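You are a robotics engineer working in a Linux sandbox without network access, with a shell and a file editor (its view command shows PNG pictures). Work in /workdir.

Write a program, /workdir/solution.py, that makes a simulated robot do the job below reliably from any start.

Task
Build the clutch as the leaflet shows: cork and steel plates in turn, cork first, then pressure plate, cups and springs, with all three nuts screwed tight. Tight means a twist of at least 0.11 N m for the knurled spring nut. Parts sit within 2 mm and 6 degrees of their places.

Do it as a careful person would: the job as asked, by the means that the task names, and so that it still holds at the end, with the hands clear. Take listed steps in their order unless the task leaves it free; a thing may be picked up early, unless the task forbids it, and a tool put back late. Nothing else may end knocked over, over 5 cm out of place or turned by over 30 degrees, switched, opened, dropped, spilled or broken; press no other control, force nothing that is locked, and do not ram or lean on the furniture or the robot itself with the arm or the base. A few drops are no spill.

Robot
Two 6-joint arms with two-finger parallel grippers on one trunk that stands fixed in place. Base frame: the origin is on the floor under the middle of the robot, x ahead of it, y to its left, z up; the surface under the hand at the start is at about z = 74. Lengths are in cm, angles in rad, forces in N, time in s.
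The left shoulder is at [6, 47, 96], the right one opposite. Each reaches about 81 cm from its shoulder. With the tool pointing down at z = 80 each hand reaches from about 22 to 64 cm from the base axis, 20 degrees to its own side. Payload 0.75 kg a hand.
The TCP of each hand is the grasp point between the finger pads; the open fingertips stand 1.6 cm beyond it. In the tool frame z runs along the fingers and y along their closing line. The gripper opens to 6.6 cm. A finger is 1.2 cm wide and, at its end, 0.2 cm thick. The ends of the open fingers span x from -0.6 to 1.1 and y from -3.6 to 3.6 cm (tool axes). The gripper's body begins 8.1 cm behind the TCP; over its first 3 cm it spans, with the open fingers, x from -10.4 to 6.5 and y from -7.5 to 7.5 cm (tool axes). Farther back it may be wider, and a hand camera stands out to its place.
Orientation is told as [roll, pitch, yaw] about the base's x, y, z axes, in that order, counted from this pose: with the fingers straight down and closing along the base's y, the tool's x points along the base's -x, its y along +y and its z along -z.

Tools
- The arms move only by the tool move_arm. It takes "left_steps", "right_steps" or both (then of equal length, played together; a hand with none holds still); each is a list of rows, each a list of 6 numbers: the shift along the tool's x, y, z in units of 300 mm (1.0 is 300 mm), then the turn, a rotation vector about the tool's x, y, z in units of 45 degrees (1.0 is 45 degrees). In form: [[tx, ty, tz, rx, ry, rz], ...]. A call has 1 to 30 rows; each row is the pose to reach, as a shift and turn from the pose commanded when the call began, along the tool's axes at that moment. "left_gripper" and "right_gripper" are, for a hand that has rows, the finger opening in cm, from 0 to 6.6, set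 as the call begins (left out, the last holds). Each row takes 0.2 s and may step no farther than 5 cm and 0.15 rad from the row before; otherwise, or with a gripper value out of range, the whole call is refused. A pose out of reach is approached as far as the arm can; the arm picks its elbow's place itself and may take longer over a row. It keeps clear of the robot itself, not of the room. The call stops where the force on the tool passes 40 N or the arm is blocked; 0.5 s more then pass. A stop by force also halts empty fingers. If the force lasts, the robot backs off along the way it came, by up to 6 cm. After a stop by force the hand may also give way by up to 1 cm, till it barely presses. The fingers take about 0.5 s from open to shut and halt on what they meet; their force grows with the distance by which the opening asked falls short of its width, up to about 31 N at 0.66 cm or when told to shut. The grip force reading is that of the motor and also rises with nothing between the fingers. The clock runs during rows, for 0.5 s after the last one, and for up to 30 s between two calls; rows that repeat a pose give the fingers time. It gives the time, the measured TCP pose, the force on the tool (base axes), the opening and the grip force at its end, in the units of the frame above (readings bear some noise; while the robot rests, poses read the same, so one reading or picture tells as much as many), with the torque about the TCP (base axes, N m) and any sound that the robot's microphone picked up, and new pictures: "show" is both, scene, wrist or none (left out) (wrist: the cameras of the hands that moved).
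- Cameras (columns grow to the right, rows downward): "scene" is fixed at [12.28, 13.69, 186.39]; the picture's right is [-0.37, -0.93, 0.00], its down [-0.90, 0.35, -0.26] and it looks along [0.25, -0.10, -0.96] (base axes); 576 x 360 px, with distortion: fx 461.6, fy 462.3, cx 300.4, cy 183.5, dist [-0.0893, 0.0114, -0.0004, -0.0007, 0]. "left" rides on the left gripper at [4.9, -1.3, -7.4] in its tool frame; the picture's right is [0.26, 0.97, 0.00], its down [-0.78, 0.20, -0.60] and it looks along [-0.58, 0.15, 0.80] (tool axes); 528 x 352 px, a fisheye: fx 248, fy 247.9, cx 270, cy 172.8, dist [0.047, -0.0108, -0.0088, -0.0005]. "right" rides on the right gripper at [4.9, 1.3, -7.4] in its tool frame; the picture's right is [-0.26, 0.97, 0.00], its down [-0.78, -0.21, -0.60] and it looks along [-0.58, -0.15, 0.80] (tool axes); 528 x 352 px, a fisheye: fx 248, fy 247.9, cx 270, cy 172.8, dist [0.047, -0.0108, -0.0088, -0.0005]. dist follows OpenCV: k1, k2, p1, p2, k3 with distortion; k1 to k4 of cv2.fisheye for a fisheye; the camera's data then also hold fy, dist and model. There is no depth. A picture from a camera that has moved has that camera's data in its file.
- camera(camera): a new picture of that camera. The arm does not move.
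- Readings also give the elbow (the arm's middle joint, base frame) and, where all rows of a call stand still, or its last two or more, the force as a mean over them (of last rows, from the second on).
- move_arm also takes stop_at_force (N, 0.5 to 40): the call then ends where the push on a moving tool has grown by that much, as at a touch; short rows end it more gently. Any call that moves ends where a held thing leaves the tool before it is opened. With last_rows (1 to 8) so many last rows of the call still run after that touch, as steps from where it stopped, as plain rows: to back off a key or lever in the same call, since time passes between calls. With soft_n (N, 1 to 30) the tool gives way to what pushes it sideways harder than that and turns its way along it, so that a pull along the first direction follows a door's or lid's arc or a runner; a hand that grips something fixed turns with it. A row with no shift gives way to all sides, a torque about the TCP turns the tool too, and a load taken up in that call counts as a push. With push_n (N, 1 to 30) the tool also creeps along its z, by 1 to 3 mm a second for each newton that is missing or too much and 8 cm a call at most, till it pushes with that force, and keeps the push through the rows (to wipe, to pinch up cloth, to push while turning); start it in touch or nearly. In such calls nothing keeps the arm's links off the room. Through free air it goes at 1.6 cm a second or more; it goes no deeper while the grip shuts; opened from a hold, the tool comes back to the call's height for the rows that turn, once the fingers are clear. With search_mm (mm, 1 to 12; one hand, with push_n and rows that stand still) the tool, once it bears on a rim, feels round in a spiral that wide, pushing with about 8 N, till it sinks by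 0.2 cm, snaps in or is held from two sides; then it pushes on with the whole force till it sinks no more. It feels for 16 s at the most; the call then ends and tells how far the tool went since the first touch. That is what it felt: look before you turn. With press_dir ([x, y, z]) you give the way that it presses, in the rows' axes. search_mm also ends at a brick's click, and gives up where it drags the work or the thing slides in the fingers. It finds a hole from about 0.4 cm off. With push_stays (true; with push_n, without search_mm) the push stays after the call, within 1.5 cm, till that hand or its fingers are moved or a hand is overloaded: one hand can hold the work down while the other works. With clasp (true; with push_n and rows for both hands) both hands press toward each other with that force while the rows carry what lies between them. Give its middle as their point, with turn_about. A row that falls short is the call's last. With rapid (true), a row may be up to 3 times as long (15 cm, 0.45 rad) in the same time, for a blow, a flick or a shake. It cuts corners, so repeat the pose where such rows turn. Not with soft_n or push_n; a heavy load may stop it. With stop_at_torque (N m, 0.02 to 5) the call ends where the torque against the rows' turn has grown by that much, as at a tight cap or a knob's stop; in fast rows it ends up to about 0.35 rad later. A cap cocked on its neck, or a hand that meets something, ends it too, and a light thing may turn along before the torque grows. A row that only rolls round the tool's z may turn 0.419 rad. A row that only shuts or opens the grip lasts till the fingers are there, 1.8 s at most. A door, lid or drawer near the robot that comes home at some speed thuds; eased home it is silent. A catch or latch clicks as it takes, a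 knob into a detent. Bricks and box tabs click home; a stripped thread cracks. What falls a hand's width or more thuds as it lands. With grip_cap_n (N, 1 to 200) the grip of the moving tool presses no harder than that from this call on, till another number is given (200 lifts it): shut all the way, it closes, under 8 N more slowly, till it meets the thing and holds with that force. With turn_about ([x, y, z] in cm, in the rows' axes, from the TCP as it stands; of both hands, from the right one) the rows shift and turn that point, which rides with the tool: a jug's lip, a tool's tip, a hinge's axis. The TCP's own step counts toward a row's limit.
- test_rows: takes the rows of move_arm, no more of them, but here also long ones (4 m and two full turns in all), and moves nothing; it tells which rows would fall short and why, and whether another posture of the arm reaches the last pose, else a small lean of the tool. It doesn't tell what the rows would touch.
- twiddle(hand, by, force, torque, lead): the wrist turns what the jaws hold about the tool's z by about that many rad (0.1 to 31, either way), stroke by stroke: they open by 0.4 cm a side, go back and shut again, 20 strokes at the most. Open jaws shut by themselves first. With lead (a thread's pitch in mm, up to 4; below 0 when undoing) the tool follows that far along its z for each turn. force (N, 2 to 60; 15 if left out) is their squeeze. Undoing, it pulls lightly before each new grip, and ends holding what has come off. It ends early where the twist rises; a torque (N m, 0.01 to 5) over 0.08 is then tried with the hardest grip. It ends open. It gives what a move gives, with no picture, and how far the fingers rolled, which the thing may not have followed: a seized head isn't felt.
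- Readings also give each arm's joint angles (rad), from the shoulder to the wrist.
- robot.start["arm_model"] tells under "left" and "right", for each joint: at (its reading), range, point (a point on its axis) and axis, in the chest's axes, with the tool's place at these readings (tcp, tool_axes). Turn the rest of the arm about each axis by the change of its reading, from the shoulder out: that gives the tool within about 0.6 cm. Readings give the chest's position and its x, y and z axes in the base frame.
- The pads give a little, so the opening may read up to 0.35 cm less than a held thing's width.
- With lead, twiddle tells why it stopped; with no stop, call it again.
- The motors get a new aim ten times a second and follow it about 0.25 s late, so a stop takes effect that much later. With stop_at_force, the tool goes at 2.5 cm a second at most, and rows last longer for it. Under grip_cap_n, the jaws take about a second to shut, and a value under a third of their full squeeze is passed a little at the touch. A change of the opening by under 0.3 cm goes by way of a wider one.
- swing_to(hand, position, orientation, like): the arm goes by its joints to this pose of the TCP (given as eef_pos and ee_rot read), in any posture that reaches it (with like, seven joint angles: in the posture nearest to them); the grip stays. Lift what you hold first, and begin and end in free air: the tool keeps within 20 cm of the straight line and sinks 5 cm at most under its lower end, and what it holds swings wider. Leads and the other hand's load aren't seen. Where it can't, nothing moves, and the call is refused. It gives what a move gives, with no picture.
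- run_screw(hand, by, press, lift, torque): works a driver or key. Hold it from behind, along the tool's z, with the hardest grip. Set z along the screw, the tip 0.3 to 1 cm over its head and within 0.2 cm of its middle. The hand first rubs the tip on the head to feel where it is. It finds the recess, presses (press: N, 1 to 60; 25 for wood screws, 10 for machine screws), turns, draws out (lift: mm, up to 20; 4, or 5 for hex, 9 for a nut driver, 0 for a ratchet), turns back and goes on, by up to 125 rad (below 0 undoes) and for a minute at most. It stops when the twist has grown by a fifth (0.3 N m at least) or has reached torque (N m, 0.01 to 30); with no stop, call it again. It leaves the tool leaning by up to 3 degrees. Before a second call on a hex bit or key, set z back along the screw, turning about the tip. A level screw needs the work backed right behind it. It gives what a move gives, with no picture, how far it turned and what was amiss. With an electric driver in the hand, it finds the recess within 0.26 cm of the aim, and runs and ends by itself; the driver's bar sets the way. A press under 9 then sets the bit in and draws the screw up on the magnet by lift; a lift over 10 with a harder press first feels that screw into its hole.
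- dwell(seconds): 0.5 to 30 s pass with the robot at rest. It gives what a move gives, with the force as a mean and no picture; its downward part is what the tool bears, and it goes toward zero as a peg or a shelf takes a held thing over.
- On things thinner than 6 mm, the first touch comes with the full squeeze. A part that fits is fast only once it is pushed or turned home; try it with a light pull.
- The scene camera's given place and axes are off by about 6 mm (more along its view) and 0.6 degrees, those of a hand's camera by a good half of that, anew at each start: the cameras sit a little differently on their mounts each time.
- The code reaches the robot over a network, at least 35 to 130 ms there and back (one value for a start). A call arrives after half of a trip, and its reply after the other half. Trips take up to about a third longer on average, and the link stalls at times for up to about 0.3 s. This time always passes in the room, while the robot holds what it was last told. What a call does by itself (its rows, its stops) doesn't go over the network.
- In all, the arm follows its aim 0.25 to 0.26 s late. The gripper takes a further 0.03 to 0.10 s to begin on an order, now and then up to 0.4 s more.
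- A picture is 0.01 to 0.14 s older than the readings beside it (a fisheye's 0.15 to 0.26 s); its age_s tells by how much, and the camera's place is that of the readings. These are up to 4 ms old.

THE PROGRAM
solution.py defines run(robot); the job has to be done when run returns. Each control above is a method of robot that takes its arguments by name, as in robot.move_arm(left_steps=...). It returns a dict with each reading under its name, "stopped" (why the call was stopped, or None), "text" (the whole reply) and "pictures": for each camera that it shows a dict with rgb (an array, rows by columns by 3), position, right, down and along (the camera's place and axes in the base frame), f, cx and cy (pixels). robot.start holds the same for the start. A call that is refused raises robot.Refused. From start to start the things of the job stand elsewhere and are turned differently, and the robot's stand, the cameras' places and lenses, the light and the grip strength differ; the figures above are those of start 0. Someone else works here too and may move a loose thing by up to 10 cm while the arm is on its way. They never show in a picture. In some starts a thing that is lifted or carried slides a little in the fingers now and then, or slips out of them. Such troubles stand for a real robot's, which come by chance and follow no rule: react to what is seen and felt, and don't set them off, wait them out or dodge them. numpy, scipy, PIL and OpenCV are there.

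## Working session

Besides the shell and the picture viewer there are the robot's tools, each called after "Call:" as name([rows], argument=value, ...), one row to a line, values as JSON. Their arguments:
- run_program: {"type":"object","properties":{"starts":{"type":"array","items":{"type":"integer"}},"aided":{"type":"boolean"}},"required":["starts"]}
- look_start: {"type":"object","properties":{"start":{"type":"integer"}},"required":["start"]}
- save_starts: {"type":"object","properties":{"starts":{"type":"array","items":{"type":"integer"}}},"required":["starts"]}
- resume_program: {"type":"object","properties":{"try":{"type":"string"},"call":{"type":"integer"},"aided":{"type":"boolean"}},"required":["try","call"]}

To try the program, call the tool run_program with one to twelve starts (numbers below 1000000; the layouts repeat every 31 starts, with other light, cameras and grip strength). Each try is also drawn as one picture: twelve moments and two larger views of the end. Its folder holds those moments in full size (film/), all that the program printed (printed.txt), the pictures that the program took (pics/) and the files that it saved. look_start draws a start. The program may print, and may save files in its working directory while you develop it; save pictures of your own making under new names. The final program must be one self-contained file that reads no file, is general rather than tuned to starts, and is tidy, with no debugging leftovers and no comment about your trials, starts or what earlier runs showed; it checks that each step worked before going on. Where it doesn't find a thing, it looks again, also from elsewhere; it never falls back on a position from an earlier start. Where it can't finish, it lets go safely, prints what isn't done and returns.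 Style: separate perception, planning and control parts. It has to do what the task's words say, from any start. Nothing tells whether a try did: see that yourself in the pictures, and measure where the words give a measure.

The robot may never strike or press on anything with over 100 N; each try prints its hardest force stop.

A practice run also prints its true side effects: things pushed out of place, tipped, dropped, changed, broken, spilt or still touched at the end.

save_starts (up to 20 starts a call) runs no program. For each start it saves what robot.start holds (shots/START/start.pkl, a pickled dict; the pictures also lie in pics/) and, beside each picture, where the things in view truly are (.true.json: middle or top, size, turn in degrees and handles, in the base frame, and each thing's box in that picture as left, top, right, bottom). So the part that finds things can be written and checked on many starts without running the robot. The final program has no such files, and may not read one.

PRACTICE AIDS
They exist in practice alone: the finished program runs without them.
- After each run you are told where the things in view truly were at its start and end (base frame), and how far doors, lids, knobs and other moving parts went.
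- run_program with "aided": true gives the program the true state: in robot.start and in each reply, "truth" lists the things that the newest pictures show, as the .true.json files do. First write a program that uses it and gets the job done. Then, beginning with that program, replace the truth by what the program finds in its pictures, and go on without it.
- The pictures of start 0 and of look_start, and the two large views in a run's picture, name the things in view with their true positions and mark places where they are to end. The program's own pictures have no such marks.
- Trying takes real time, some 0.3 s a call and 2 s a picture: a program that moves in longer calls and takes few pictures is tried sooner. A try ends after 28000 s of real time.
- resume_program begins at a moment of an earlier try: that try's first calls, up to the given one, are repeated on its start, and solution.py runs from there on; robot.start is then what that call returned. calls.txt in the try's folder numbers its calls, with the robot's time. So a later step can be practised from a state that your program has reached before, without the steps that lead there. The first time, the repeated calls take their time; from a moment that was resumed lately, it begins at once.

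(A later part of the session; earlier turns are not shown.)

```bash
cd /workdir && cat src/c_vision.py src/d_calibration.py
```

```text
# --------------------------------------------------------------------------
# Perception: pictures, and fitting shapes to them
# --------------------------------------------------------------------------

Fit = namedtuple("Fit", "pose information support count")
WIDE_SPREADS = (8, 6, 5, 4, 3, 2, 1.5, 1, 0.8)


class Picture:
    """One picture of a hand's fisheye camera, taken from the pose `camera`."""

    def __init__(self, data, camera):
        self.camera = camera
        self.focal = np.array([data["f"], data["fy"]], np.float32)
        self.centre = np.array([data["cx"], data["cy"]], np.float32)
        self.lens = [float(k) for k in data["dist"]]
        self.colour = cv2.GaussianBlur(data["rgb"].astype(np.float32), (0, 0), 0.5)
        self.slope_x = cv2.Scharr(self.colour, -1, 1, 0, scale=1 / 32)
        self.slope_y = cv2.Scharr(self.colour, -1, 0, 1, scale=1 / 32)
        lit = (data["rgb"].max(axis=2) > 12).astype(np.uint8)
        rim = cv2.convexHull(cv2.findNonZero(cv2.erode(lit, np.ones((3, 3), np.uint8))))
        self.free = cv2.fillConvexPoly(np.zeros_like(lit), rim, 1)
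        self.free = cv2.erode(self.free, np.ones((5, 5), np.uint8), borderValue=0)
        grain = np.linalg.norm(self.slope_x, axis=2)[self.free > 0]
        self.faint = max(3.0, 3.0 * np.percentile(grain, 40))
        self.directions = {}

    def distorted(self, angle):
        square, k = angle * angle, self.lens
        return 1 + square * (k[0] + square * (k[1] + square * (k[2] + square * k[3])))

    def pixels(self, points):
        """Pixels of points given in the camera's frame."""
        radius = np.hypot(points[..., 0], points[..., 1]) + 1e-9
        angle = np.minimum(np.arctan2(radius, points[..., 2]), 1.35)
        return points[..., :2] * (angle * self.distorted(angle) / radius)[..., None] * self.focal + self.centre

    def project(self, points):
        """Pixels of points given in the base frame."""
        return self.pixels(apply(inverse(self.camera), points))

    def rays(self, pixels):
        """Directions of pixels in the base frame."""
        flat = (np.asarray(pixels, float) - self.centre) / self.focal
        radius = np.linalg.norm(flat, axis=-1) + 1e-9
        angle = radius
        for _ in range(6):
            angle = radius / self.distorted(np.minimum(angle, 1.35))
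        rays = np.concatenate([flat * (np.sin(angle) / radius)[..., None], np.cos(angle)[..., None]], -1)
        return rays @ self.camera[:3, :3].T

    def on_level(self, pixels, height):
        """Where pixels lie if they show something at this height."""
        rays = self.rays(pixels)
        length = (height - self.camera[2, 3]) / np.minimum(rays[..., 2], -1e-3)
        return self.camera[:3, 3] + rays * length[..., None]

    def eye_in(self, frame):
        return apply(inverse(frame), self.camera[:3, 3])

    def hide(self, hull, margin=3):
        """Leaves out what a convex body, given by its corners in the base frame, covers."""
        share = np.linspace(0, 1, 4)[:, None, None, None]
        points = hull[None, :, None] * share + hull[None, None, :] * (1 - share)
        outline = cv2.convexHull(np.round(self.project(points.reshape(-1, 3))).astype(np.int32))
        cv2.fillConvexPoly(self.free, outline, 0)
        cv2.polylines(self.free, [outline], True, 0, 2 * margin)

    def shows(self, pixels):
        return sample(self.free, pixels, cv2.INTER_NEAREST) > 0

    def edge_directions(self, blur):
        if blur not in self.directions:
            self.directions[blur] = edge_directions(self.slope_x, self.slope_y, self.free, self.faint, blur)
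        return self.directions[blur]


class LevelView:
    """A patch of a picture laid out on a level plane: rows run along x, columns along y."""

    def __init__(self, picture, centre, reach, pitch):
        count = int(reach / pitch)
        steps = np.arange(-count, count + 1, dtype=np.float32) * pitch
        self.points = np.stack(np.broadcast_arrays(
            centre[0] + steps[:, None], centre[1] + steps[None, :], np.float32(centre[2])), -1).astype(np.float32)
        pixels = picture.project(self.points)
        self.pitch, self.faint = pitch, picture.faint
        self.free = picture.shows(pixels).astype(np.float32)
        sight = picture.camera[:3, 3] - self.points
        distance = np.linalg.norm(sight, axis=2)
        self.clear = (self.free > 0) & (distance < 48) & (sight[..., 2] > 0.55 * distance)
        shrink = pitch * picture.focal[0] / np.linalg.norm(picture.camera[:3, 3] - centre)
        self.colour = sample(cv2.GaussianBlur(picture.colour, (0, 0), 0.3 * shrink + 0.1), pixels)

    def matches(self, outline, yaws, blur, count):
        """The poses at which a flat line drawing best matches the picture's edges."""
        field = edge_directions(cv2.Scharr(self.colour, -1, 0, 1, scale=1 / 32),
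                                cv2.Scharr(self.colour, -1, 1, 0, scale=1 / 32),
                                self.free, self.faint, blur / self.pitch)
        layers = [np.ascontiguousarray(field[..., 0]), np.ascontiguousarray(field[..., 1]), self.free]
        scores = []
        for yaw in yaws:
            points, tangents = (rows @ rot_z(yaw).T for rows in outline)
            cells = np.round(points[:, :2] / self.pitch).astype(int)
            half = np.abs(cells).max(axis=0)
            stencil = np.zeros((3, *(2 * half + 1)), np.float32)
            x, y = tangents[:, 0], tangents[:, 1]
            for layer, values in zip(stencil, (y * y - x * x, -2 * x * y, 1)):
                np.add.at(layer, tuple((cells + half).T), values)
            even, odd, shown = (cv2.filter2D(layer, -1, kernel, borderType=cv2.BORDER_CONSTANT)
                                for layer, kernel in zip(layers, stencil))
            scores.append((even + odd) / (shown + 0.4 * len(points)))
        best, which = np.max(scores, axis=0), np.argmax(scores, axis=0)
        return [(best[cell], flat_pose(*self.points[cell], yaws[which[cell]]))
                for cell in peaks_of(best, max(2.4 * blur, 0.7) / self.pitch, count)]

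    def blobs(self, tints):
        """For each tint, how much each place is a small spot of it that stands out on all sides."""
        tones = tones_of(cv2.GaussianBlur(self.colour, (0, 0), 0.25 / self.pitch))
        contrast = np.inf
        for angle in np.arange(8) * np.pi / 8:
            shift = np.round(1.7 * heading(angle)[:2] / self.pitch).astype(int)
            sides = [np.linalg.norm(tones - np.roll(tones, side * shift, (0, 1)), axis=2) for side in (-1, 1)]
            contrast = np.minimum(contrast, 0.7 * np.minimum(*sides) + 0.3 * np.maximum(*sides))
        return np.array([np.where(self.clear, contrast * likeness(tones, tint), np.nan) for tint in tints], np.float32)


def tones_of(colour):
    """Lightness, redness and yellowness; the last two do not change with the light's strength."""
    red, green, blue = np.moveaxis(np.log(colour + 15), -1, 0)
    return np.stack([0.5 * green, 1.5 * (red - green), green - blue], -1)


def likeness(tones, tint):
    """How well tones lie within a range of redness and yellowness."""
    excess = tones[..., 1:] - np.clip(tones[..., 1:], *np.float32(tint))
    return np.exp(-np.sum(excess ** 2, axis=-1) / (2 * 0.14 ** 2))


def peaks_of(scores, radius, count):
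    """The cells of the highest local maxima."""
    peaks = np.argwhere(scores >= cv2.dilate(scores, disc(radius).astype(np.uint8)))
    return [tuple(cell) for cell in peaks[np.argsort(-scores[tuple(peaks.T)])][:count]]


def median_of(maps):
    """The median of some maps where they are not NaN, played down where few are."""
    ranked, count = np.sort(maps, axis=0), np.isfinite(maps).sum(axis=0)
    middle = np.take_along_axis(ranked, np.array([np.maximum(count - 1, 0) // 2, count // 2]), 0).mean(axis=0)
    return np.nan_to_num(middle * count / (count + 0.5)).astype(np.float32)


def edge_directions(slope_x, slope_y, free, faint, blur):
    """Cosine and sine of twice the direction across the edges, weighted by their presence."""
    xx, yy, xy = (np.einsum("ijk,ijk->ij", a, b) for a, b in (
        (slope_x, slope_x), (slope_y, slope_y), (slope_x, slope_y)))
    weight = free / (xx + yy + np.float32(2 * faint ** 2))
    return cv2.GaussianBlur(np.dstack([(xx - yy) * weight, 2 * xy * weight]), (0, 0), blur)


def sample(image, pixels, method=cv2.INTER_LINEAR):
    grid = np.ascontiguousarray(pixels, np.float32)
    grid = grid.reshape(-1, 1, 2) if grid.ndim < 3 else grid.reshape(-1, *grid.shape[-2:])
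    return cv2.remap(image, grid, None, method).reshape(pixels.shape[:-1] + image.shape[2:])


def disc(radius):
    steps = np.arange(-int(radius), int(radius) + 1)
    return (np.hypot(steps[:, None], steps) <= radius).astype(np.float32)


def edge_scores(picture, shape, poses, blur=1.5):
    """How well a shape's edges match the picture at each of some poses close to each other."""
    poses = np.asarray(poses)
    points, tangents, seen = shape.edges(picture.eye_in(poses[len(poses) // 2]))
    keep = np.flatnonzero(seen)[::1 + seen.sum() // 260]
    points, tangents, scores = points[keep].astype(np.float32), tangents[keep].astype(np.float32), []
    for local in np.array_split((inverse(picture.camera) @ poses).astype(np.float32), 1 + len(poses) // 300):
        turns = local[:, :3, :3].transpose(0, 2, 1)
        places = points @ turns + local[:, None, :3, 3]
        pixels = picture.pixels(places)
        x, y = np.moveaxis(picture.pixels(places + 0.02 * tangents @ turns) - pixels, -1, 0)
        field = sample(picture.edge_directions(blur), pixels)
        match = (field[..., 0] * (y * y - x * x) - field[..., 1] * 2 * x * y) / (x * x + y * y + 1e-9)
        scores.append(match.sum(axis=1) / (picture.shows(pixels).sum(axis=1) + 0.25 * len(keep)))
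    return np.concatenate(scores)


def slid(start, reach, spacing, yaws=(0.0,)):
    """Poses on a level grid round a pose, each turned about its own z by the yaws."""
    count = int(round(reach / spacing))
    shifts = np.arange(-count, count + 1) * spacing
    turned = np.array([start @ pose(rot_z(yaw)) for yaw in yaws])
    poses = np.tile(turned, (len(shifts), len(shifts), 1, 1, 1))
    poses[..., 0, 3] += shifts[:, None, None]
    poses[..., 1, 3] += shifts[None, :, None]
    return poses.reshape(-1, 4, 4)


def edge_offsets(picture, place, points, tangents, spread):
    """Looks across each model edge for the picture's edges.

    Gives the offsets in pixels, their weights, how the offsets answer a step of the
    shape, and how well each point is borne out where it stands.
    """
    local = inverse(picture.camera) @ place
    places = apply(local, points)
    pixels = picture.pixels(places)
    motion = np.stack([(picture.pixels(places + 1e-3 * local[:3, k]) - pixels) / 1e-3 for k in range(3)], -1)
    along = unit(np.einsum("nij,nj->ni", motion, tangents))
    across = np.c_[along[:, 1], -along[:, 0]]
    pull = np.einsum("ni,nij->nj", across, motion)
    reach = 2.5 * spread + 1.5
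    offsets = np.linspace(-reach, reach, 2 * int(min(reach / 0.5, max(12, reach))) + 1)
    probes = pixels[:, None] + offsets[None, :, None] * across[:, None]
    slope_x, slope_y = sample(picture.slope_x, probes), sample(picture.slope_y, probes)
    normal = np.linalg.norm(slope_x * across[:, :1, None] + slope_y * across[:, 1:, None], axis=2)
    skew = np.linalg.norm(slope_x * along[:, :1, None] + slope_y * along[:, 1:, None], axis=2)
    before, here, after = normal[:, :-2], normal[:, 1:-1], normal[:, 2:]
    peak = (here > before) & (here >= after) & picture.shows(probes)[:, 1:-1]
    nudge = np.clip(0.5 * (after - before) / np.maximum(2 * here - before - after, 1e-6), -0.5, 0.5)
    found = offsets[1:-1] + nudge * (offsets[1] - offsets[0])
    strength = peak * np.maximum(here ** 2 - 3 * skew[:, 1:-1] ** 2, 0)
    strength /= strength + picture.faint ** 2 + 0.1 * strength.max(axis=1, keepdims=True)
    chance = strength * np.exp(-0.5 * (found / spread) ** 2)
    total = chance.sum(axis=1) + 1e-9
    mean = (chance * found).sum(axis=1) / total
    variance = (chance * found ** 2).sum(axis=1) / total - mean ** 2
    weight = total / (total + 0.25) / (variance + 0.15 + 0.1 * spread ** 2)
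    borne = (strength * np.exp(-0.5 * (found / 0.7) ** 2)).max(axis=1)
    return mean, weight, np.c_[pull, np.cross(points, pull)], borne


def doubt(shift, rise, lean, spin):
    """Information matrix of a guessed pose from its spreads in cm and degrees."""
    return np.diag(1 / np.array([shift, shift, rise, lean * DEG, lean * DEG, spin * DEG]) ** 2)


def in_axes(information, rotation):
    """An information matrix for a frame whose axes are the columns of a rotation."""
    both = np.kron(np.eye(2), rotation)
    return both.T @ information @ both


def fit_shape(picture, shape, guess, prior, spreads=(2.5, 2, 1.5, 1, 0.8, 0.7), start=None):
    """Draws a shape onto the picture's edges; `prior` tells how far the guess is trusted."""
    place = guess if start is None else start
    for spread in spreads:
        points, tangents, seen = shape.edges(picture.eye_in(place))
        seen = seen & picture.shows(picture.project(apply(place, points)))
        if seen.sum() < 8:
            return Fit(guess, np.zeros((6, 6)), 0.0, 0)
        for _ in range(2):
            offset, weight, answer, borne = edge_offsets(picture, place, points[seen], tangents[seen], spread)
            weighted = 0.15 * answer.T * weight
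            information = weighted @ answer
            step = np.linalg.solve(information + prior, weighted @ offset + prior @ step_between(place, guess))
            place = place @ step_pose(step)
    return Fit(place, information, borne.mean(), int(seen.sum()))


def find_fingertips(picture, tool, gap):
    """Fits the fingertips near where the tool is thought to be."""
    shape, shifts = Fingertips(gap), np.arange(-0.8, 0.81, 0.1)
    poses = tool @ np.array([pose(None, shift) for shift in itertools.product(shifts, shifts, shifts[2::3])])
    return fit_shape(picture, shape, tool, doubt(0.3, 0.3, 0.35, 0.35),
                     start=poses[np.argmax(edge_scores(picture, shape, poses, 2))])


def merit(fit):
    """How surely a fit shows its shape: well borne out along much of its edges."""
    return fit.support * fit.count / (fit.count + 25)


def find_tray(picture, tray, centre, reach):
    """Looks for a tray near a point on the table; the camera's pose may be far off."""
    view = LevelView(picture, centre + tray.top * UP, reach + tray.size, 0.4)
    matches = view.matches(tray.outline(), np.arange(-20, 21, 4) * DEG, 0.7, 2)
    return max((fit_shape(picture, tray, raised(place, -tray.top), doubt(2, 2, 4, 3), WIDE_SPREADS)
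                for _, place in matches), key=merit)


def find_leaflet(picture, leaflet, guess):
    poses = slid(guess, 16, 1.0, np.arange(-16, 17, 4) * DEG)
    best = np.argsort(-edge_scores(picture, leaflet, poses, 4))[:40:8]
    return max((fit_shape(picture, leaflet, poses[k], doubt(2, 0.3, 0.5, 3), WIDE_SPREADS) for k in best), key=merit)


def turned_fit(picture, shape, guess, prior):
    """Fits a round shape whose centre is about known but not its turn."""
    period = 2 * np.pi / shape.symmetry
    poses = slid(guess, 0.2, 0.2, np.arange(-period / 2, period / 2, 3 * DEG))
    start = poses[np.argmax(edge_scores(picture, shape, poses, 1.0))]
    return fit_shape(picture, shape, start, prior)


def find_plates(picture, shape, centre, reach, count, prior):
    """Fits of a kind of plate that lies about level with a point and within reach of it."""
    view = LevelView(picture, centre, reach + 6, 0.16)
    return [turned_fit(picture, shape, place, prior)
            for score, place in view.matches(shape.outline(), [0.0], 0.16, count) if score > 0.12]


def nearby_fit(picture, shape, guess, prior, reach=0.6):
    """Fits a shape that lies close to a guess."""
    poses = slid(guess, reach, 0.15, (-2 * DEG, 0, 2 * DEG))
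    return fit_shape(picture, shape, guess, prior, start=poses[np.argmax(edge_scores(picture, shape, poses))])


def filling(picture, shape, place):
    """How much a small part's outline is filled with its tint, and how much the tint lies just outside it."""
    steps = np.arange(-2.6, 2.61, 0.2)
    sight = unit(place[:3, 3] - picture.camera[:3, 3])
    across = unit(np.cross(sight, picture.camera[:3, 0]))
    plane = (place[:3, 3] + steps[:, None, None] * across + steps[:, None] * np.cross(sight, across)).reshape(-1, 3)
    rays = plane[:, None] + steps[4:-4:2, None] * unit(plane - picture.camera[:3, 3])[:, None]
    depth = cylinder_distance(apply(inverse(place), rays), shape.radius, shape.bottom, shape.top).min(axis=1)
    pixels = picture.project(plane)
    like, shown = likeness(tones_of(sample(picture.colour, pixels)), shape.tint), picture.shows(pixels)
    return [np.sum(like[zone & shown]) / (np.sum(zone & shown) + 1) for zone in (
        depth < -0.05, (depth > 0.15) & (depth < 0.5))]


def all_round(picture, shape, place):
    """How well the weakest third of a small part's outline is borne out."""
    points, tangents, seen = shape.edges(picture.eye_in(place))
    pixels = picture.project(apply(place, points))
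    seen = seen & picture.shows(pixels)
    if seen.sum() < 15:
        return 0.0
    x, y = (pixels[seen] - picture.project(place[:3, 3])).T
    share = np.exp(5 * np.cos(np.arctan2(y, x)[:, None] - np.arange(12) * np.pi / 6) - 5)
    sectors = edge_offsets(picture, place, points[seen], tangents[seen], 0.8)[3] @ share / (share.sum(axis=0) + 0.5)
    return np.sort(sectors[share.sum(axis=0) > 1])[:4].mean()


def step_across(picture, place, radius, height):
    """How much the lightness of a round body changes across a circle on it."""
    x, y, _ = picture.eye_in(place)
    arcs = [arc(radius, height + shift, 16, np.arctan2(y, x) - 1.1, np.arctan2(y, x) + 1.1)[0] for shift in (-0.17, 0.17)]
    below, above = (tones_of(sample(picture.colour, picture.project(apply(place, points))))[:, 0] for points in arcs)
    return np.abs(above - below).mean()


def is_lying(place):
    return abs(place[2, 2]) < 0.7


def best_slid(picture, shape, guess, reach, spacing):
    """The score and the pose of the best match of a shape within reach of a guess."""
    poses = slid(guess, reach, spacing)
    scores = edge_scores(picture, shape, poses, 1.2)
    return scores.max(), poses[np.argmax(scores)]


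def resting_fit(picture, shape, start):
    """Fits a small part that rests about as given."""
    prior = in_axes(doubt(0.4, 0.12, 0.5, 6 if is_lying(start) else 0.5), start[:3, :3])
    return fit_shape(picture, shape, start, prior, (1.5, 1, 0.8, 0.7))


def is_there(picture, shape, fit):
    """Whether a fit truly shows a part."""
    if isinstance(shape, Plate):
        return merit(fit) > 0.4
    note('   there', shape.name, '%.2f %.2f %.2f' % (fit.support, all_round(picture, shape, fit.pose), filling(picture, shape, fit.pose)[0]))
    return (filling(picture, shape, fit.pose)[0] > 0.55
            and all_round(picture, shape, fit.pose) > (0.23 if isinstance(shape, Cup) else 0.1))


def find_sleeve(picture, shape, feet):
    """Fits a small part that stands or lies in any way near one of some points."""
    def worth(fit):
        inside, outside = filling(picture, shape, fit.pose)
        return (0.5 * fit.support + 0.5 * all_round(picture, shape, fit.pose) + 0.3 * (inside - outside)
                + 0.04 * fit.pose[2, 2])

    starts = [best_slid(picture, shape, shifted(rest, foot), 1.8, 0.15) for foot in feet for rest in shape.rests()]
    starts.sort(key=lambda start: -start[0] - (not is_lying(start[1])))
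    fit = max((resting_fit(picture, shape, start) for _, start in starts[:8 + 2 * len(feet)]), key=worth)
    if isinstance(shape, Nut) and is_lying(fit.pose):
        steps = [step_across(picture, fit.pose, shape.collar, side * shape.shoulder) for side in (1, -1)]
        fit = resting_fit(picture, shape, fit.pose @ pose(rot_x(np.pi * np.argmax(steps))))
    return fit


def find_basket(picture, basket, centre, reach):
    """Looks for the basket near a point on the table: first for its blue base, then for its wall."""
    view = LevelView(picture, centre + basket.base_top * UP, reach + 8, 0.4)
    blue = view.free * (view.colour[..., 2] > 1.2 * view.colour[..., 0] + 4)
    around = cv2.filter2D(blue, -1, disc(9.5 / view.pitch), borderType=cv2.BORDER_CONSTANT)
    base = view.points[around >= 0.9 * around.max()].mean(axis=0)
    view = LevelView(picture, np.array([*base[:2], TABLE + basket.wall_top]), 11, 0.16)
    fits = [turned_fit(picture, basket, raised(place, -basket.wall_top), doubt(0.6, 0.5, 1, 3))
            for _, place in view.matches(basket.outline(), [0.0], 0.16, 3)]
    best = max(fits, key=merit)
    return max((fit_shape(picture, basket, best.pose @ pose(rot_z(k * np.pi / 3)), doubt(0.6, 0.5, 1, 3))
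                for k in range(6)), key=merit)


# --------------------------------------------------------------------------
# Perception: how far the hands and their cameras truly are from the readings
# --------------------------------------------------------------------------

Sighting = namedtuple("Sighting", "hand joints landmark view covariance")
Shot = namedtuple("Shot", "hand joints gap data")


def read_tool(reply, hand):
    rotation = Rotation.from_euler("xyz", reply[hand + "_ee_rot"]).as_matrix()
    return pose(rotation @ DOWNWARD, reply[hand + "_eef_pos"])


def read_camera(data):
    rotation = Rotation.from_matrix(np.c_[data["right"], data["down"], data["along"]])
    return pose(rotation.as_matrix(), data["position"])


def swings(axes, points, frame):
    """The steps of a frame, in its own axes, for turns about some axes through points."""
    return np.c_[np.cross(axes, frame[:3, 3] - points) @ frame[:3, :3], axes @ frame[:3, :3]].T


class Calibration:
    """Fits each arm's errors to its sightings of landmarks that stand on the table.

    An arm has six joint offsets, three sags under its weight and six errors of its camera's mount.
    """

    SAGGING = [1, 2, 4]
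    SPREADS = np.r_[[3 * DEG] * 6, [0.5 * DEG] * 3, [0.3] * 3, [0.35 * DEG] * 3]
    JOINT_NOISE = 0.0015
    MOST_SIGHTINGS = 90

    def __init__(self, start):
        self.linkage, self.mount, self.errors, self.prior = {}, {}, {}, {}
        self.sightings = []
        for hand, side in SIDES.items():
            self.linkage[hand] = linkage = Linkage(start["arm_model"][hand], np.array(start["chest position"]))
            self.mount[hand] = inverse(read_tool(start, hand)) @ read_camera(start["pictures"][hand])
            self.errors[hand] = np.zeros(15)
            information = np.diag(self.SPREADS ** -2)
            usual = pose(DOWNWARD, (42, 25 * side, 85))
            tip = swings(*linkage.axes(linkage.joints(usual)), usual)[:3] / 0.7
            information[:6, :6] += tip.T @ tip
            self.prior[hand] = information, np.zeros(15)

    def offsets(self, hand, joints):
        offsets = self.errors[hand][:6].copy()
        offsets[self.SAGGING] += self.errors[hand][6:9] * self.linkage[hand].levers(joints)
        return offsets

    def tool(self, hand, joints):
        """The true pose of a tool at these joint readings."""
        return self.linkage[hand].forward(joints + self.offsets(hand, joints))

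    def lens(self, hand):
        """The camera's pose in its tool's frame."""
        return self.mount[hand] @ step_pose(self.errors[hand][9:])

    def joints(self, hand, tool, least_elbow=0.0):
        """The joint readings at which a tool truly has this pose."""
        true = self.linkage[hand].joints(tool, least_elbow)
        return true - self.offsets(hand, true - self.offsets(hand, true))

    def picture(self, shot):
        """A shot as a picture at its true pose, with the fingers masked out."""
        tool = self.tool(shot.hand, shot.joints)
        picture = Picture(shot.data, tool @ self.lens(shot.hand))
        for hull in Fingertips(shot.gap).hulls():
            picture.hide(apply(tool, hull))
        return picture

    def learn_mount(self, shot):
        """Finds how the camera sits from the fingertips in its picture."""
        mount = self.mount[shot.hand]
        fit = find_fingertips(Picture(shot.data, mount), np.eye(4), shot.gap)
        if fit.support < 0.5:
            return False
        errors = step_between(mount, inverse(fit.pose) @ mount)
        answer = self.mount_answer(mount, np.eye(4))
        information = answer.T @ fit.information @ answer + np.diag(self.SPREADS[9:] ** -2)
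        self.errors[shot.hand][9:] = self.prior[shot.hand][1][9:] = errors
        self.prior[shot.hand][0][9:, 9:] = information
        return True

    @staticmethod
    def mount_answer(camera, seen):
        axes = camera[:3, :3].T
        return np.c_[np.r_[(axes @ seen[:3, :3]).T, np.zeros((3, 3))], swings(axes, camera[:3, 3], seen)]

    def note(self, shot, picture, landmark, fit):
        covariance = np.linalg.inv(fit.information + doubt(5, 5, 10, 10))
        view = inverse(picture.camera) @ fit.pose
        self.sightings.append(Sighting(shot.hand, shot.joints, landmark, view, covariance))
        if len(self.sightings) > self.MOST_SIGHTINGS:
            self.sightings.pop(self.most_redundant())

    def most_redundant(self):
        joints = np.array([sighting.joints for sighting in self.sightings])
        same = np.array([[a.landmark is b.landmark and a.hand == b.hand for a in self.sightings]
                         for b in self.sightings])
        distance = np.linalg.norm(joints[:, None] - joints[None], axis=2)
        return int(np.argmin(np.where(np.triu(same, 1), distance, np.inf).min(axis=1)))

    def linearised(self, sighting):
        """A sighting's miss, its weight, and how it answers the arm's errors and the landmark's place."""
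        hand, joints, linkage = sighting.hand, sighting.joints, self.linkage[sighting.hand]
        true = joints + self.offsets(hand, joints)
        camera = linkage.forward(true) @ self.lens(hand)
        seen = camera @ sighting.view
        by_joints = swings(*linkage.axes(true), seen)
        by_arm = np.c_[by_joints, by_joints[:, self.SAGGING] * linkage.levers(joints),
                       self.mount_answer(camera, seen)]
        by_landmark = -np.eye(6)[:, [0, 1, 5]]
        weight = np.linalg.inv(sighting.covariance + self.JOINT_NOISE ** 2 * by_joints @ by_joints.T
                               + np.linalg.inv(doubt(0.03, 0.04, 0.08, 0.08)))
        return step_between(seen, sighting.landmark.pose), weight, np.c_[by_arm, by_landmark]

    def solve(self, rounds=2):
        landmarks = list({id(sighting.landmark): sighting.landmark for sighting in self.sightings}.values())
        start = {hand: 15 * k for k, hand in enumerate(SIDES)}
        size = 30 + 3 * len(landmarks)
        for remaining in reversed(range(rounds)):
            information, pull = 1e-6 * np.eye(size), np.zeros(size)
            for hand, (prior, mean) in self.prior.items():
                span = slice(start[hand], start[hand] + 15)
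                information[span, span] += prior
                pull[span] += prior @ (mean - self.errors[hand])
            for sighting in self.sightings:
                miss, weight, answer = self.linearised(sighting)
                weight = weight / (1 + miss @ weight @ miss / (20 * 3 ** remaining))
                columns = np.r_[start[sighting.hand] + np.arange(15),
                                30 + 3 * landmarks.index(sighting.landmark) + np.arange(3)]
                information[np.ix_(columns, columns)] += answer.T @ weight @ answer
                pull[columns] += answer.T @ weight @ miss
            step = np.linalg.solve(information, pull)
            for hand in SIDES:
                self.errors[hand] += step[start[hand]:start[hand] + 15]
            for landmark, (x, y, yaw) in zip(landmarks, step[30:].reshape(-1, 3)):
                landmark.pose = landmark.pose @ flat_pose(x, y, 0, yaw)
```

```bash
cd /workdir && cat src/e_scene.py src/h_space.py src/i_plan.py
```

```text
# --------------------------------------------------------------------------
# Perception: what is where
# --------------------------------------------------------------------------

def standing(place):
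    return flat_pose(place[0, 3], place[1, 3], TABLE, yaw_of(place))


def of_kind(things, shape):
    return [thing for thing in things if thing.shape.name == shape.name]


class Scene:
    """The things on the table as they were last seen."""

    WORKPLACE = (-20, -49), (22, 49)

    def __init__(self, start):
        self.calibration = Calibration(start)
        self.trays, self.basket, self.leaflet, self.parts = {}, None, None, []
        self.mounts_known = set()

    def middle(self):
        """The frame on the table between the two trays."""
        return blend(self.trays["left"].pose, self.trays["right"].pose, 0.5)

    def spot_tray(self, shot):
        """Looks for the tray on a hand's own side."""
        hand, side = shot.hand, SIDES[shot.hand]
        if hand not in self.mounts_known and self.calibration.learn_mount(shot):
            self.mounts_known.add(hand)
        if hand not in self.trays:
            picture = self.calibration.picture(shot)
            fit = find_tray(picture, Tray(side), np.array([48, 10 + 32 * side, TABLE]), 22)
            if merit(fit) > 0.45:
                self.trays[hand] = Thing(Tray(side), standing(fit.pose))
                self.calibration.note(shot, picture, self.trays[hand], fit)
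                self.calibration.solve(4)
        return hand in self.trays and hand in self.mounts_known

    def spot_basket(self, picture, centre, reach):
        shape = self.basket.shape if self.basket else Basket()
        fit = find_basket(picture, shape, centre, reach)
        note('basket', tell(fit.pose), merit(fit))
        if merit(fit) > 0.38:
            self.basket = Thing(shape, standing(fit.pose))
        return merit(fit) > 0.38

    def spot_leaflet(self, picture):
        fit = find_leaflet(picture, Leaflet(), self.middle() @ flat_pose(18, 0, 0))
        note('leaflet', tell(inverse(self.middle()) @ fit.pose), merit(fit))
        if merit(fit) > 0.4:
            self.leaflet = Thing(Leaflet(), standing(fit.pose))
        return merit(fit) > 0.4

    def calibrate(self, shot):
        """Betters the calibration by the trays and the basket in a shot."""
        picture = self.calibration.picture(shot)
        rough = sum(sighting.hand == shot.hand for sighting in self.calibration.sightings) < 4
        for thing in [*self.trays.values(), *filter(None, [self.basket])]:
            if picture.shows(picture.project(apply(thing.pose, thing.shape.edges(picture.eye_in(thing.pose))[0]))
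                             ).mean() > 0.35:
                fit = nearby_fit(picture, thing.shape, thing.pose, doubt(1, 1, 2, 2))
                if rough and thing is not self.basket:
                    fit = max(fit, find_tray(picture, thing.shape, thing.pose[:3, 3], 5), key=merit)
                if merit(fit) > (0.4 if thing is self.basket else 0.55):
                    self.calibration.note(shot, picture, thing, fit)
        self.calibration.solve(3 if rough else 1)

    def missing(self, shape):
        """How many parts of a kind are neither in the basket nor known on the table."""
        return (len(of_kind(seats(self.basket.shape), shape))
                - len(of_kind(self.parts + self.basket.shape.mounted, shape)))

    def things(self):
        return [*self.trays.values(), *filter(None, (self.basket, self.leaflet)), *self.parts]

    def support(self, point):
        """The height of the table or the tray under a point."""
        for tray in self.trays.values():
            if box_distance(apply(inverse(tray.pose), point)[:2], *tray.shape.bounds()) < 0:
                return TABLE + Tray.top
        return TABLE

    def uncovered(self, shot):
        """A shot as a picture less what the basket, the leaflet and the known parts cover."""
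        picture = self.calibration.picture(shot)
        for thing in [self.basket, self.leaflet, *self.parts]:
            for hull in thing.shape.hulls():
                picture.hide(apply(thing.pose, hull), 1)
        return picture

    def is_new(self, shape, place):
        """Whether a part at a place would be another than the known ones."""
        least = 2.5 if isinstance(shape, Plate) else 1.1
        return all(apart(place, part.pose) > least for part in of_kind(self.parts, shape))

    def suspect_plates(self, shots, shape, centre, reach):
        """Places at which the shots seem to show a kind of plate, the likeliest first."""
        found = []
        for shot in shots:
            picture = self.calibration.picture(shot)
            for level in (TABLE + 0.6, TABLE + Tray.rail_top + 0.3):
                found += [(merit(fit), fit.pose) for fit in find_plates(
                    picture, shape, np.array([*centre[:2], level]), reach, 4, doubt(0.5, 0.6, 4, 4))]
        places = []
        for score, place in sorted(found, key=first, reverse=True):
            if score > 0.25 and self.is_new(shape, place) and all(apart(place, other[1]) > 2.5 for other in places):
                places.append((score, place))
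        return places

    def suspect_sleeves(self, shots, shapes, centre, reach):
        """For each of some kinds of small part, the places at which the shots seem to show one."""
        maps = []
        for shot in shots:
            view = LevelView(self.uncovered(shot), np.array([*centre[:2], TABLE + Tray.top]), reach, 0.25)
            maps.append(view.blobs([shape.tint for shape in shapes]))
        beyond = box_distance(apply(inverse(self.middle()), view.points)[..., :2], *self.WORKPLACE)
        suspects = []
        for kind in np.swapaxes(maps, 0, 1):
            scores = cv2.GaussianBlur(median_of(kind), (0, 0), 1) * np.interp(beyond, (0, 4, 12), (1, 0.5, 0))
            suspects.append([(scores[cell], flat_pose(*view.points[cell]))
                             for cell in peaks_of(scores, 5, 8) if scores[cell] > 0.06])
        return suspects

    def identify(self, picture, shape, place):
        """The pose of a part that seems to be near a place, or None if it is not there."""
        if isinstance(shape, Plate):
            fits = [nearby_fit(picture, shape, place, doubt(0.5, 0.5, 3, 4), 1.0)]
            fits += find_plates(picture, shape, place[:3, 3], 1.5, 2, doubt(0.5, 0.5, 4, 4))
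            fit = max(fits, key=merit)
        else:
            levels = {self.support(place[:3, 3] + 1.5 * heading(k * np.pi / 2)) for k in range(4)}
            fit = find_sleeve(picture, shape, [picture.on_level(picture.project(place[:3, 3]), level + 1) - UP
                                               for level in levels])
        note('identify', shape.name, tell(fit.pose), '%.2f %d' % (fit.support, fit.count), true_near(shape, fit.pose))
        return fit.pose if is_there(picture, shape, fit) else None

    def refit(self, picture, part, reach):
        """The pose of a part within reach of its last place, or None if it is not there."""
        shape, last = part.shape, part.pose
        if isinstance(shape, Plate):
            fit = nearby_fit(picture, shape, last, doubt(0.5, 0.2, 1.5, 4), reach)
        else:
            height = self.support(last[:3, 3]) + (shape.rests()[-1][2, 3] if is_lying(last) else shape.top)
            guess = raised(last, height - last[2, 3]) if abs(height - last[2, 3]) < 0.5 else last
            fit = resting_fit(picture, shape, best_slid(picture, shape, guess, reach, 0.1)[1])
        note('sight', shape.name, tell(fit.pose), '%.2f %d' % (fit.support, fit.count), fit.pose[:3, 3] - last[:3, 3], true_near(shape, fit.pose))
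        return fit.pose if is_there(picture, shape, fit) else None

    def refit_held(self, picture, tool, shape, held, firm):
        """Fits a part in the fingers anew; if it was `firm` there, only clear signs show that it has slid."""
        spreads = np.array([0.25, 0.06, 0.2, 1.5 * DEG, 3 * DEG, 1.5 * DEG])
        prior, passes = in_axes(np.diag(spreads ** -2), held[:3, :3]), (2, 1.5, 1, 0.8, 0.7)
        steps = np.arange(-0.5, 0.51, 0.1)
        poses = np.array([tool @ pose(None, (x, 0, z)) @ held for x in steps for z in steps[1::2]])
        start = poses[np.argmax(edge_scores(picture, shape, poses, 1.5))]
        loose = fit_shape(picture, shape, tool @ held, prior, passes, start)
        if not firm:
            return loose
        tight = fit_shape(picture, shape, tool @ held, 12 * prior, passes[2:])
        return loose if loose.support > tight.support + 0.07 else tight

    def refit_basket(self, picture, screens=(), settled=False):
        """Fits the basket anew; `settled` tells that it was just seen from about here."""
        basket = self.basket
        shape = Screened(basket.shape, basket.pose, screens, picture.camera)
        if settled:
            fit = fit_shape(picture, shape, basket.pose, doubt(0.08, 0.08, 0.3, 0.4), (1.5, 1, 0.8, 0.7))
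        else:
            fit = nearby_fit(picture, shape, basket.pose, doubt(0.3, 0.2, 0.5, 1))
        if fit.support > 0.4 and fit.count > 25:
            basket.pose = fit.pose
        return fit

    def seat_fit(self, picture, seat):
        """Finds a part at or over its seat, level or tipped; the pose is in the basket's frame."""
        shape, frame = seat.shape, self.basket.pose
        if isinstance(shape, Plate):
            hang = max(Basket.hub_top + shape.thick - seat.pose[2, 3], 0.35)
            guesses = [seat.pose, raised(seat.pose, hang)] + [
                shifted(pose(turn(hang / 7.8 * heading(k * np.pi / 3))) @ pose(seat.pose[:3, :3]), seat.pose[:3, 3] + 0.63 * hang * UP)
                for k in range(6)]
            prior = doubt(0.2, 0.2, 2, 3)
        else:
            guesses = [raised(seat.pose, rise) for rise in np.arange(0, 4.1, 0.4)]
            prior = doubt(0.1, 0.3, 2, 1)
        fits = [fit_shape(picture, Screened(shape, frame @ guess, [self.basket], picture.camera), frame @ guess, prior,
                          (2, 1.2, 0.8, 0.7)) for guess in guesses]
        note('  seat fits', np.array([merit(fit) for fit in fits]))
        fit = max(fits, key=merit)
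        return fit._replace(pose=inverse(frame) @ fit.pose)


# --------------------------------------------------------------------------
# Planning: where a hand can be, and how it gets there
# --------------------------------------------------------------------------

def lattice(low, high, spacing):
    """Points on the faces of a box."""
    axes = [np.linspace(a, b, 2 + int((b - a) / spacing)) for a, b in zip(low, high)]
    points = np.array(list(itertools.product(*axes)))
    return points[box_distance(points, low, high) > -1e-6]


HAND_BODY = np.concatenate([
    lattice((-2.9, -7.5, -11), (2.9, 7.5, -7), 3), lattice((3.8, -2.9, -9), (6.6, 2.9, -6.2), 2.5),
    lattice((-10.5, -2.3, -15), (-5.5, 2.3, -10), 3), lattice((-3.5, -3.5, -23), (3.5, 3.5, -12), 5)])


def finger_points(gap):
    """Points on both fingers, in the tool's frame."""
    shape, points = Fingertips(gap), []
    for side, rise in itertools.product((-1, 1), (0, 0.3, 0.7, 1.1, 1.5, 2, 2.6, 3.3, 4, 5, 6.5)):
        corners = shape.corners(side, rise)
        points += list(np.linspace(corners[::2], corners[1::2], 5))
    return np.concatenate(points)


def pointing(yaw, lean=0.0, toward=0.0):
    """A tool's rotation: its camera looks along yaw, and its fingers lean off the vertical toward a heading."""
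    return rot_z(toward) @ rot_y(-lean) @ rot_z(yaw - toward) @ DOWNWARD


class Space:
    """Knows which poses the arms reach and how far these keep from the things on the table."""

    LOW = np.array([-2.0, -1.2, 0.3, -1.9, 0.3, -2.8])
    HIGH = np.array([2.0, 1.36, 2.75, 1.9, 2.12, 2.8])

    def __init__(self, scene):
        self.scene, self.calibration = scene, scene.calibration

    def bearing(self, hand, point):
        offset = point - self.calibration.linkage[hand].shoulder
        return np.arctan2(offset[1], offset[0])

    def strain(self, hand, tool):
        """How awkward a pose is for an arm; infinite where it is out of reach."""
        joints = self.calibration.joints(hand, tool)
        room = np.minimum(joints - self.LOW, self.HIGH - joints)
        if room.min() < 0:
            return np.inf
        return np.sum(np.maximum(0.3 - room, 0)) + 0.08 * joints[3] ** 2 + 0.03 * joints[5] ** 2

    def gaps(self, points, ignore=(), enough=3.0):
        """The distance from each point to the table and the things on it, as far as it matters."""
        gaps = np.minimum(points[:, 2] - TABLE, enough)
        for thing in self.scene.things():
            if thing not in ignore:
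                near = np.linalg.norm(points - thing.pose[:3, 3], axis=1) < thing.shape.size + enough
                if near.any():
                    gaps[near] = np.minimum(gaps[near], thing.shape.distance(apply(inverse(thing.pose), points[near])))
        return gaps

    def clearance(self, points, ignore=()):
        return self.gaps(points, ignore).min()

    def view(self, hand, target, distance, spin=0.0, slant=0.0):
        """The cost and the pose of a free hand that sees a target, at about this turn of the wrist and slant."""
        bearing, points = self.bearing(hand, target), np.r_[HAND_BODY, finger_points(6.6)]
        eye, sight = self.calibration.lens(hand)[:3, 3], unit(np.array([-0.33, 0.09 * SIDES[hand], 1.0]))
        options = []
        for lean, twist, back in itertools.product(np.arange(-14, 56, 7) * DEG, np.arange(-4, 5) * 0.65, (0, 4, 8)):
            rotation = pointing(bearing + spin + twist, lean, bearing)
            tool = pose(rotation, target - rotation @ (eye + (distance + back) * sight))
            amiss = abs(np.arccos(-(rotation @ sight)[2]) - slant) + 0.3 * min(abs(twist), 1) + 0.05 * back
            options.append((self.strain(hand, tool) + amiss, tool))
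        best = (np.inf, None)
        for cost, tool in sorted(options, key=first):
            if cost < best[0] and self.clearance(apply(tool, points)) > 2:
                line_of_sight = target + np.arange(3, 11)[:, None] * unit(apply(tool, eye) - target)
                best = min(best, (cost + 0.4 * max(1.5 - self.clearance(line_of_sight), 0), tool), key=first)
        return best

    def route(self, hand, start, goal, points):
        """Joint readings that lead from one posture to another, high enough for points that ride with the tool."""
        ends = [self.calibration.tool(hand, joints) for joints in (start, goal)]
        needed = min([2.0] + [self.clearance(apply(tool, points)) - 0.3 for tool in ends])
        best = (-np.inf, None)
        for level in (0, 84, 88, 92, 97, 103):
            corners = [self.calibration.joints(hand, raised(tool, level - tool[2, 3]), 0.35)
                       for tool in ends if level > tool[2, 3]]
            corners = [np.clip(joints, self.LOW, self.HIGH) for joints in corners] + [goal]
            least = min(self.clearance(apply(self.calibration.tool(hand, joints), points))
                        for a, b in zip([start] + corners, corners)
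                        for joints in np.linspace(a, b, 3 + int(np.abs(b - a) @ [20, 20, 12, 8, 8, 4])))
            if least >= needed:
                return corners
            best = max(best, (least, corners), key=first)
        return best[1]


# --------------------------------------------------------------------------
# Planning: which hand takes a part, how, and where to
# --------------------------------------------------------------------------

Hold = namedtuple("Hold", "tool pinch width lean")
Seat = namedtuple("Seat", "shape pose stud")
Move = namedtuple("Move", "cost hand hold grasp place")
ROOM = 0.7


def hold_at(point, yaw, lean, depth, width, across=0.3):
    """A hold with a point of the part between the pads, so deep in from the fingertips."""
    rotation, pinch = pointing(yaw, lean, yaw), np.array([across, 0, Fingertips.end - depth])
    return Hold(pose(rotation, point - rotation @ pinch), pinch, width, lean)


def holds(shape):
    """The ways to hold a part, apart from those that its symmetry adds."""
    if isinstance(shape, PressurePlate):
        return [hold_at(0.95 * UP, yaw, lean, 0.45, 2 * shape.knob)
                for yaw in np.arange(0, 120, 15) * DEG for lean in np.array([0, 15, 30]) * DEG]
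    if isinstance(shape, Plate):
        angle, outer = (0, shape.tab_end) if isinstance(shape, CorkPlate) else (np.pi / 6, shape.outer)
        point = (outer + shape.inner) / 2 * heading(angle) - shape.thick / 2 * UP
        return [hold_at(point, angle + side * np.pi / 2, lean, shape.thick / 2 + 0.2, outer - shape.inner)
                for side in (-1, 1) for lean in np.array([0, 15, 30, -15]) * DEG]
    return [hold_at((shape.top - shape.grip) * UP, 0, lean * DEG, 0.3 + 0.1 * (lean == 0), 2 * shape.rim,
                    0.24 if isinstance(shape, Nut) and not lean else 0.3)
            for lean in (0, 15, 30, 40, 48, 60, 75, 90, -15, -30, -40, -48, -60, -75, -90)]


def turns(shape):
    """The turns that leave a part as it is."""
    count = shape.symmetry or 24
    spins = [pose(rot_z(2 * np.pi * k / count)) for k in range(count)]
    flipped = [pose(rot_x(np.pi)) @ spin for spin in spins]
    return spins + flipped if shape.reversible else spins


def seats(basket):
    """Where the parts belong in the basket's frame, in the order of the leaflet."""
    places, level = [], basket.floor
    for shape in [CorkPlate(), SteelPlate()] * 3 + [CorkPlate(), PressurePlate()]:
        level += shape.thick
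        yaw = {CorkPlate: 0, SteelPlate: np.pi / 6, PressurePlate: basket.first_stud}[type(shape)]
        places.append(Seat(shape, flat_pose(0, 0, level, yaw), None))
    cup_bottom = level + Cup.flange - Cup.length
    for shape, bottom in ((Cup(), cup_bottom), (Spring(), cup_bottom + Cup.floor), (Nut(), basket.stud_top)):
        places += [Seat(shape, flat_pose(*stud, bottom - shape.bottom), k) for k, stud in enumerate(basket.studs())]
    return places


def crowding(gaps, wanted):
    """The cost of fingers that come nearer to things than wanted."""
    if gaps.min() < -0.35:
        return np.inf
    return 3 * max(wanted - gaps.min(), 0) + 6 * max(-gaps.min(), 0) + np.maximum(wanted - gaps, 0).sum() / 10


class Planner:
    """Chooses hands, holds and resting places."""

    HOVER = 4.5

    def __init__(self, scene, space):
        self.scene, self.space = scene, space

    def reach_cost(self, hand, tool):
        if tool[2, 2] > -0.45:
            return np.inf
        return max(self.space.strain(hand, tool), self.space.strain(hand, raised(tool, self.HOVER)))

    def cheapest(self, hand, tools, room_cost):
        """The best of some tool poses: first by reach, then by the room for the hand."""
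        best = (np.inf, None)
        for cost, k in sorted((self.reach_cost(hand, tool), k) for k, tool in enumerate(tools)):
            if cost >= best[0]:
                break
            best = min(best, (cost + room_cost(tools[k]), k), key=first)
        return best

    def on_table(self, hand, hold, part, place):
        """The cost of holding a part at a place on the table, and the part's best turn there."""
        fingers = finger_points(hold.width + ROOM)

        def room_cost(tool):
            if self.space.clearance(apply(tool, HAND_BODY), [part]) < 0.7:
                return np.inf
            return crowding(self.space.gaps(apply(tool, fingers), [part], 1.0), 0.4) + 8 * tool[2, 1] ** 2

        places = [place @ turn for turn in turns(part.shape)]
        cost, k = self.cheapest(hand, [turned @ hold.tool for turned in places], room_cost)
        return cost, None if k is None else places[k]

    def release_height(self, seat, held):
        """How far over its seat a part has to be let go, for the fingertips to stay clear."""
        basket, tips = self.scene.basket.shape, Fingertips(1.0).corners(1, 0)
        lowest = apply(seat.pose @ inverse(held), tips)[:, 2].min()
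        return max(max(basket.hub_top, basket.level) + 0.2 - lowest, seat.shape.drop)

    def in_basket(self, hand, hold, seat):
        """The cost of bringing a part to its seat, and the part's best turn there."""
        basket, fingers = self.scene.basket, finger_points(hold.width + 0.5)
        if isinstance(seat.shape, Nut):
            if hold.lean:
                return np.inf, None

        def room_cost(tool):
            if self.space.clearance(apply(tool, HAND_BODY)) < 0.7:
                return np.inf
            return crowding(basket.shape.close_distance(apply(inverse(basket.pose) @ tool, fingers), seat.stud), 0.25)

        height = self.release_height(seat, inverse(hold.tool))
        places = [seat.pose @ turn for turn in turns(seat.shape) if turn[2, 2] > 0]
        cost, k = self.cheapest(hand, [raised(basket.pose @ place, height) @ hold.tool for place in places], room_cost)
        return cost + abs(hold.lean) * (3 if isinstance(seat.shape, Plate) else 1), None if k is None else places[k]

    def hold_cost(self, hand, hold):
        """Rings are best seen on the side away from the camera; a level hand is the most exact."""
        return 0.3 * (inverse(hold.tool)[1, 3] * SIDES[hand] < -1) + 0.3 * abs(hold.lean)

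    def grasps(self, part, place):
        """For each hand and hold, the cheapest way to hold a part that lies at a place."""
        options = {}
        for hand, (k, hold) in itertools.product(SIDES, enumerate(holds(part.shape))):
            cost, turned = self.on_table(hand, hold, part, place)
            if np.isfinite(cost):
                options[hand, k] = Move(cost + self.hold_cost(hand, hold), hand, hold, turned, None)
        return options

    def direct(self, grasps, seat_costs):
        return min((move._replace(cost=move.cost + seat_costs[key][0], place=seat_costs[key][1])
                    for key, move in grasps.items()), key=first, default=NO_MOVE)

    def seat_costs(self, seat):
        return {(hand, k): self.in_basket(hand, hold, seat)
                for hand in SIDES for k, hold in enumerate(holds(seat.shape))}

    def carry(self, grasps, part, place):
        """The cheapest way to set a part down at a place."""
        best = NO_MOVE
        for move in sorted(grasps.values(), key=first):
            if move.cost < best.cost:
                cost, turned = self.on_table(move.hand, move.hold, part, place)
                best = min(best, move._replace(cost=move.cost + cost, place=turned), key=first)
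        return best

    def stations(self, part):
        """Free places at which a part can rest upright."""
        shape, others = part.shape, [thing for thing in self.scene.parts if thing is not part]
        if isinstance(shape, Plate):
            places = [raised(tray.pose @ flat_pose(*slot, Tray.rail_top, yaw), shape.thick)
                      for tray in self.scene.trays.values() for slot in tray.shape.slots()
                      for yaw in [np.pi / 2 if isinstance(shape, CorkPlate) else 0]]
            return [place for place in places if all(
                apart(place, other.pose) > 5.6 + min(other.shape.size, 5.6) for other in others)]
        middle = blend(*(tray.pose for tray in self.scene.trays.values()), 0.5)
        points = apply(middle, [(x, y, 0) for x in np.arange(-12, 12.1, 3) for y in np.arange(-42, 42.1, 3)])
        ring = np.concatenate([arc(radius, 0.3, 12)[0] for radius in (0.1, 0.6, 1.5, 2.4)])
        places = []
        for point in points:
            foot = np.array([*point[:2], self.scene.support(point)])
            level = all(self.scene.support(foot + 1.5 * heading(a)) == foot[2] for a in np.arange(4) * np.pi / 2)
            if level and self.space.clearance(foot + ring, [part]) > 0.25:
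                places.append(flat_pose(*foot - shape.bottom * UP))
        return places

    def to_seat(self, part, seat):
        """The next move of a part on its way to its seat; its place is in the basket's frame if it gets there."""
        grasps, seat_costs = self.grasps(part, part.pose), self.seat_costs(seat)
        best, last = self.direct(grasps, seat_costs), True
        if best.cost < 3:
            return best, last
        hands = {hand for (hand, _), (cost, _) in seat_costs.items() if np.isfinite(cost)}
        shoulders = [self.space.calibration.linkage[hand].shoulder for hand in hands | {hand for hand, _ in grasps}]
        total = best.cost
        for place in sorted(self.stations(part), key=lambda place: max(
                np.linalg.norm(place[:3, 3] - shoulder) for shoulder in shoulders))[:6]:
            move = self.carry(grasps, part, place)
            if move.cost + 2 < total:
                cost = move.cost + 2 + self.direct(self.grasps(part, place), seat_costs).cost
                if cost < total:
                    total, best, last = cost, move, False
        return best, last

    def aside(self, part):
        """The cheapest move of a part to a free place."""
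        grasps = self.grasps(part, part.pose)
        return min((self.carry(grasps, part, place) for place in self.stations(part) if apart(place, part.pose) > 8),
                   key=first, default=NO_MOVE)


NO_MOVE = Move(np.inf, None, None, None, None)
```

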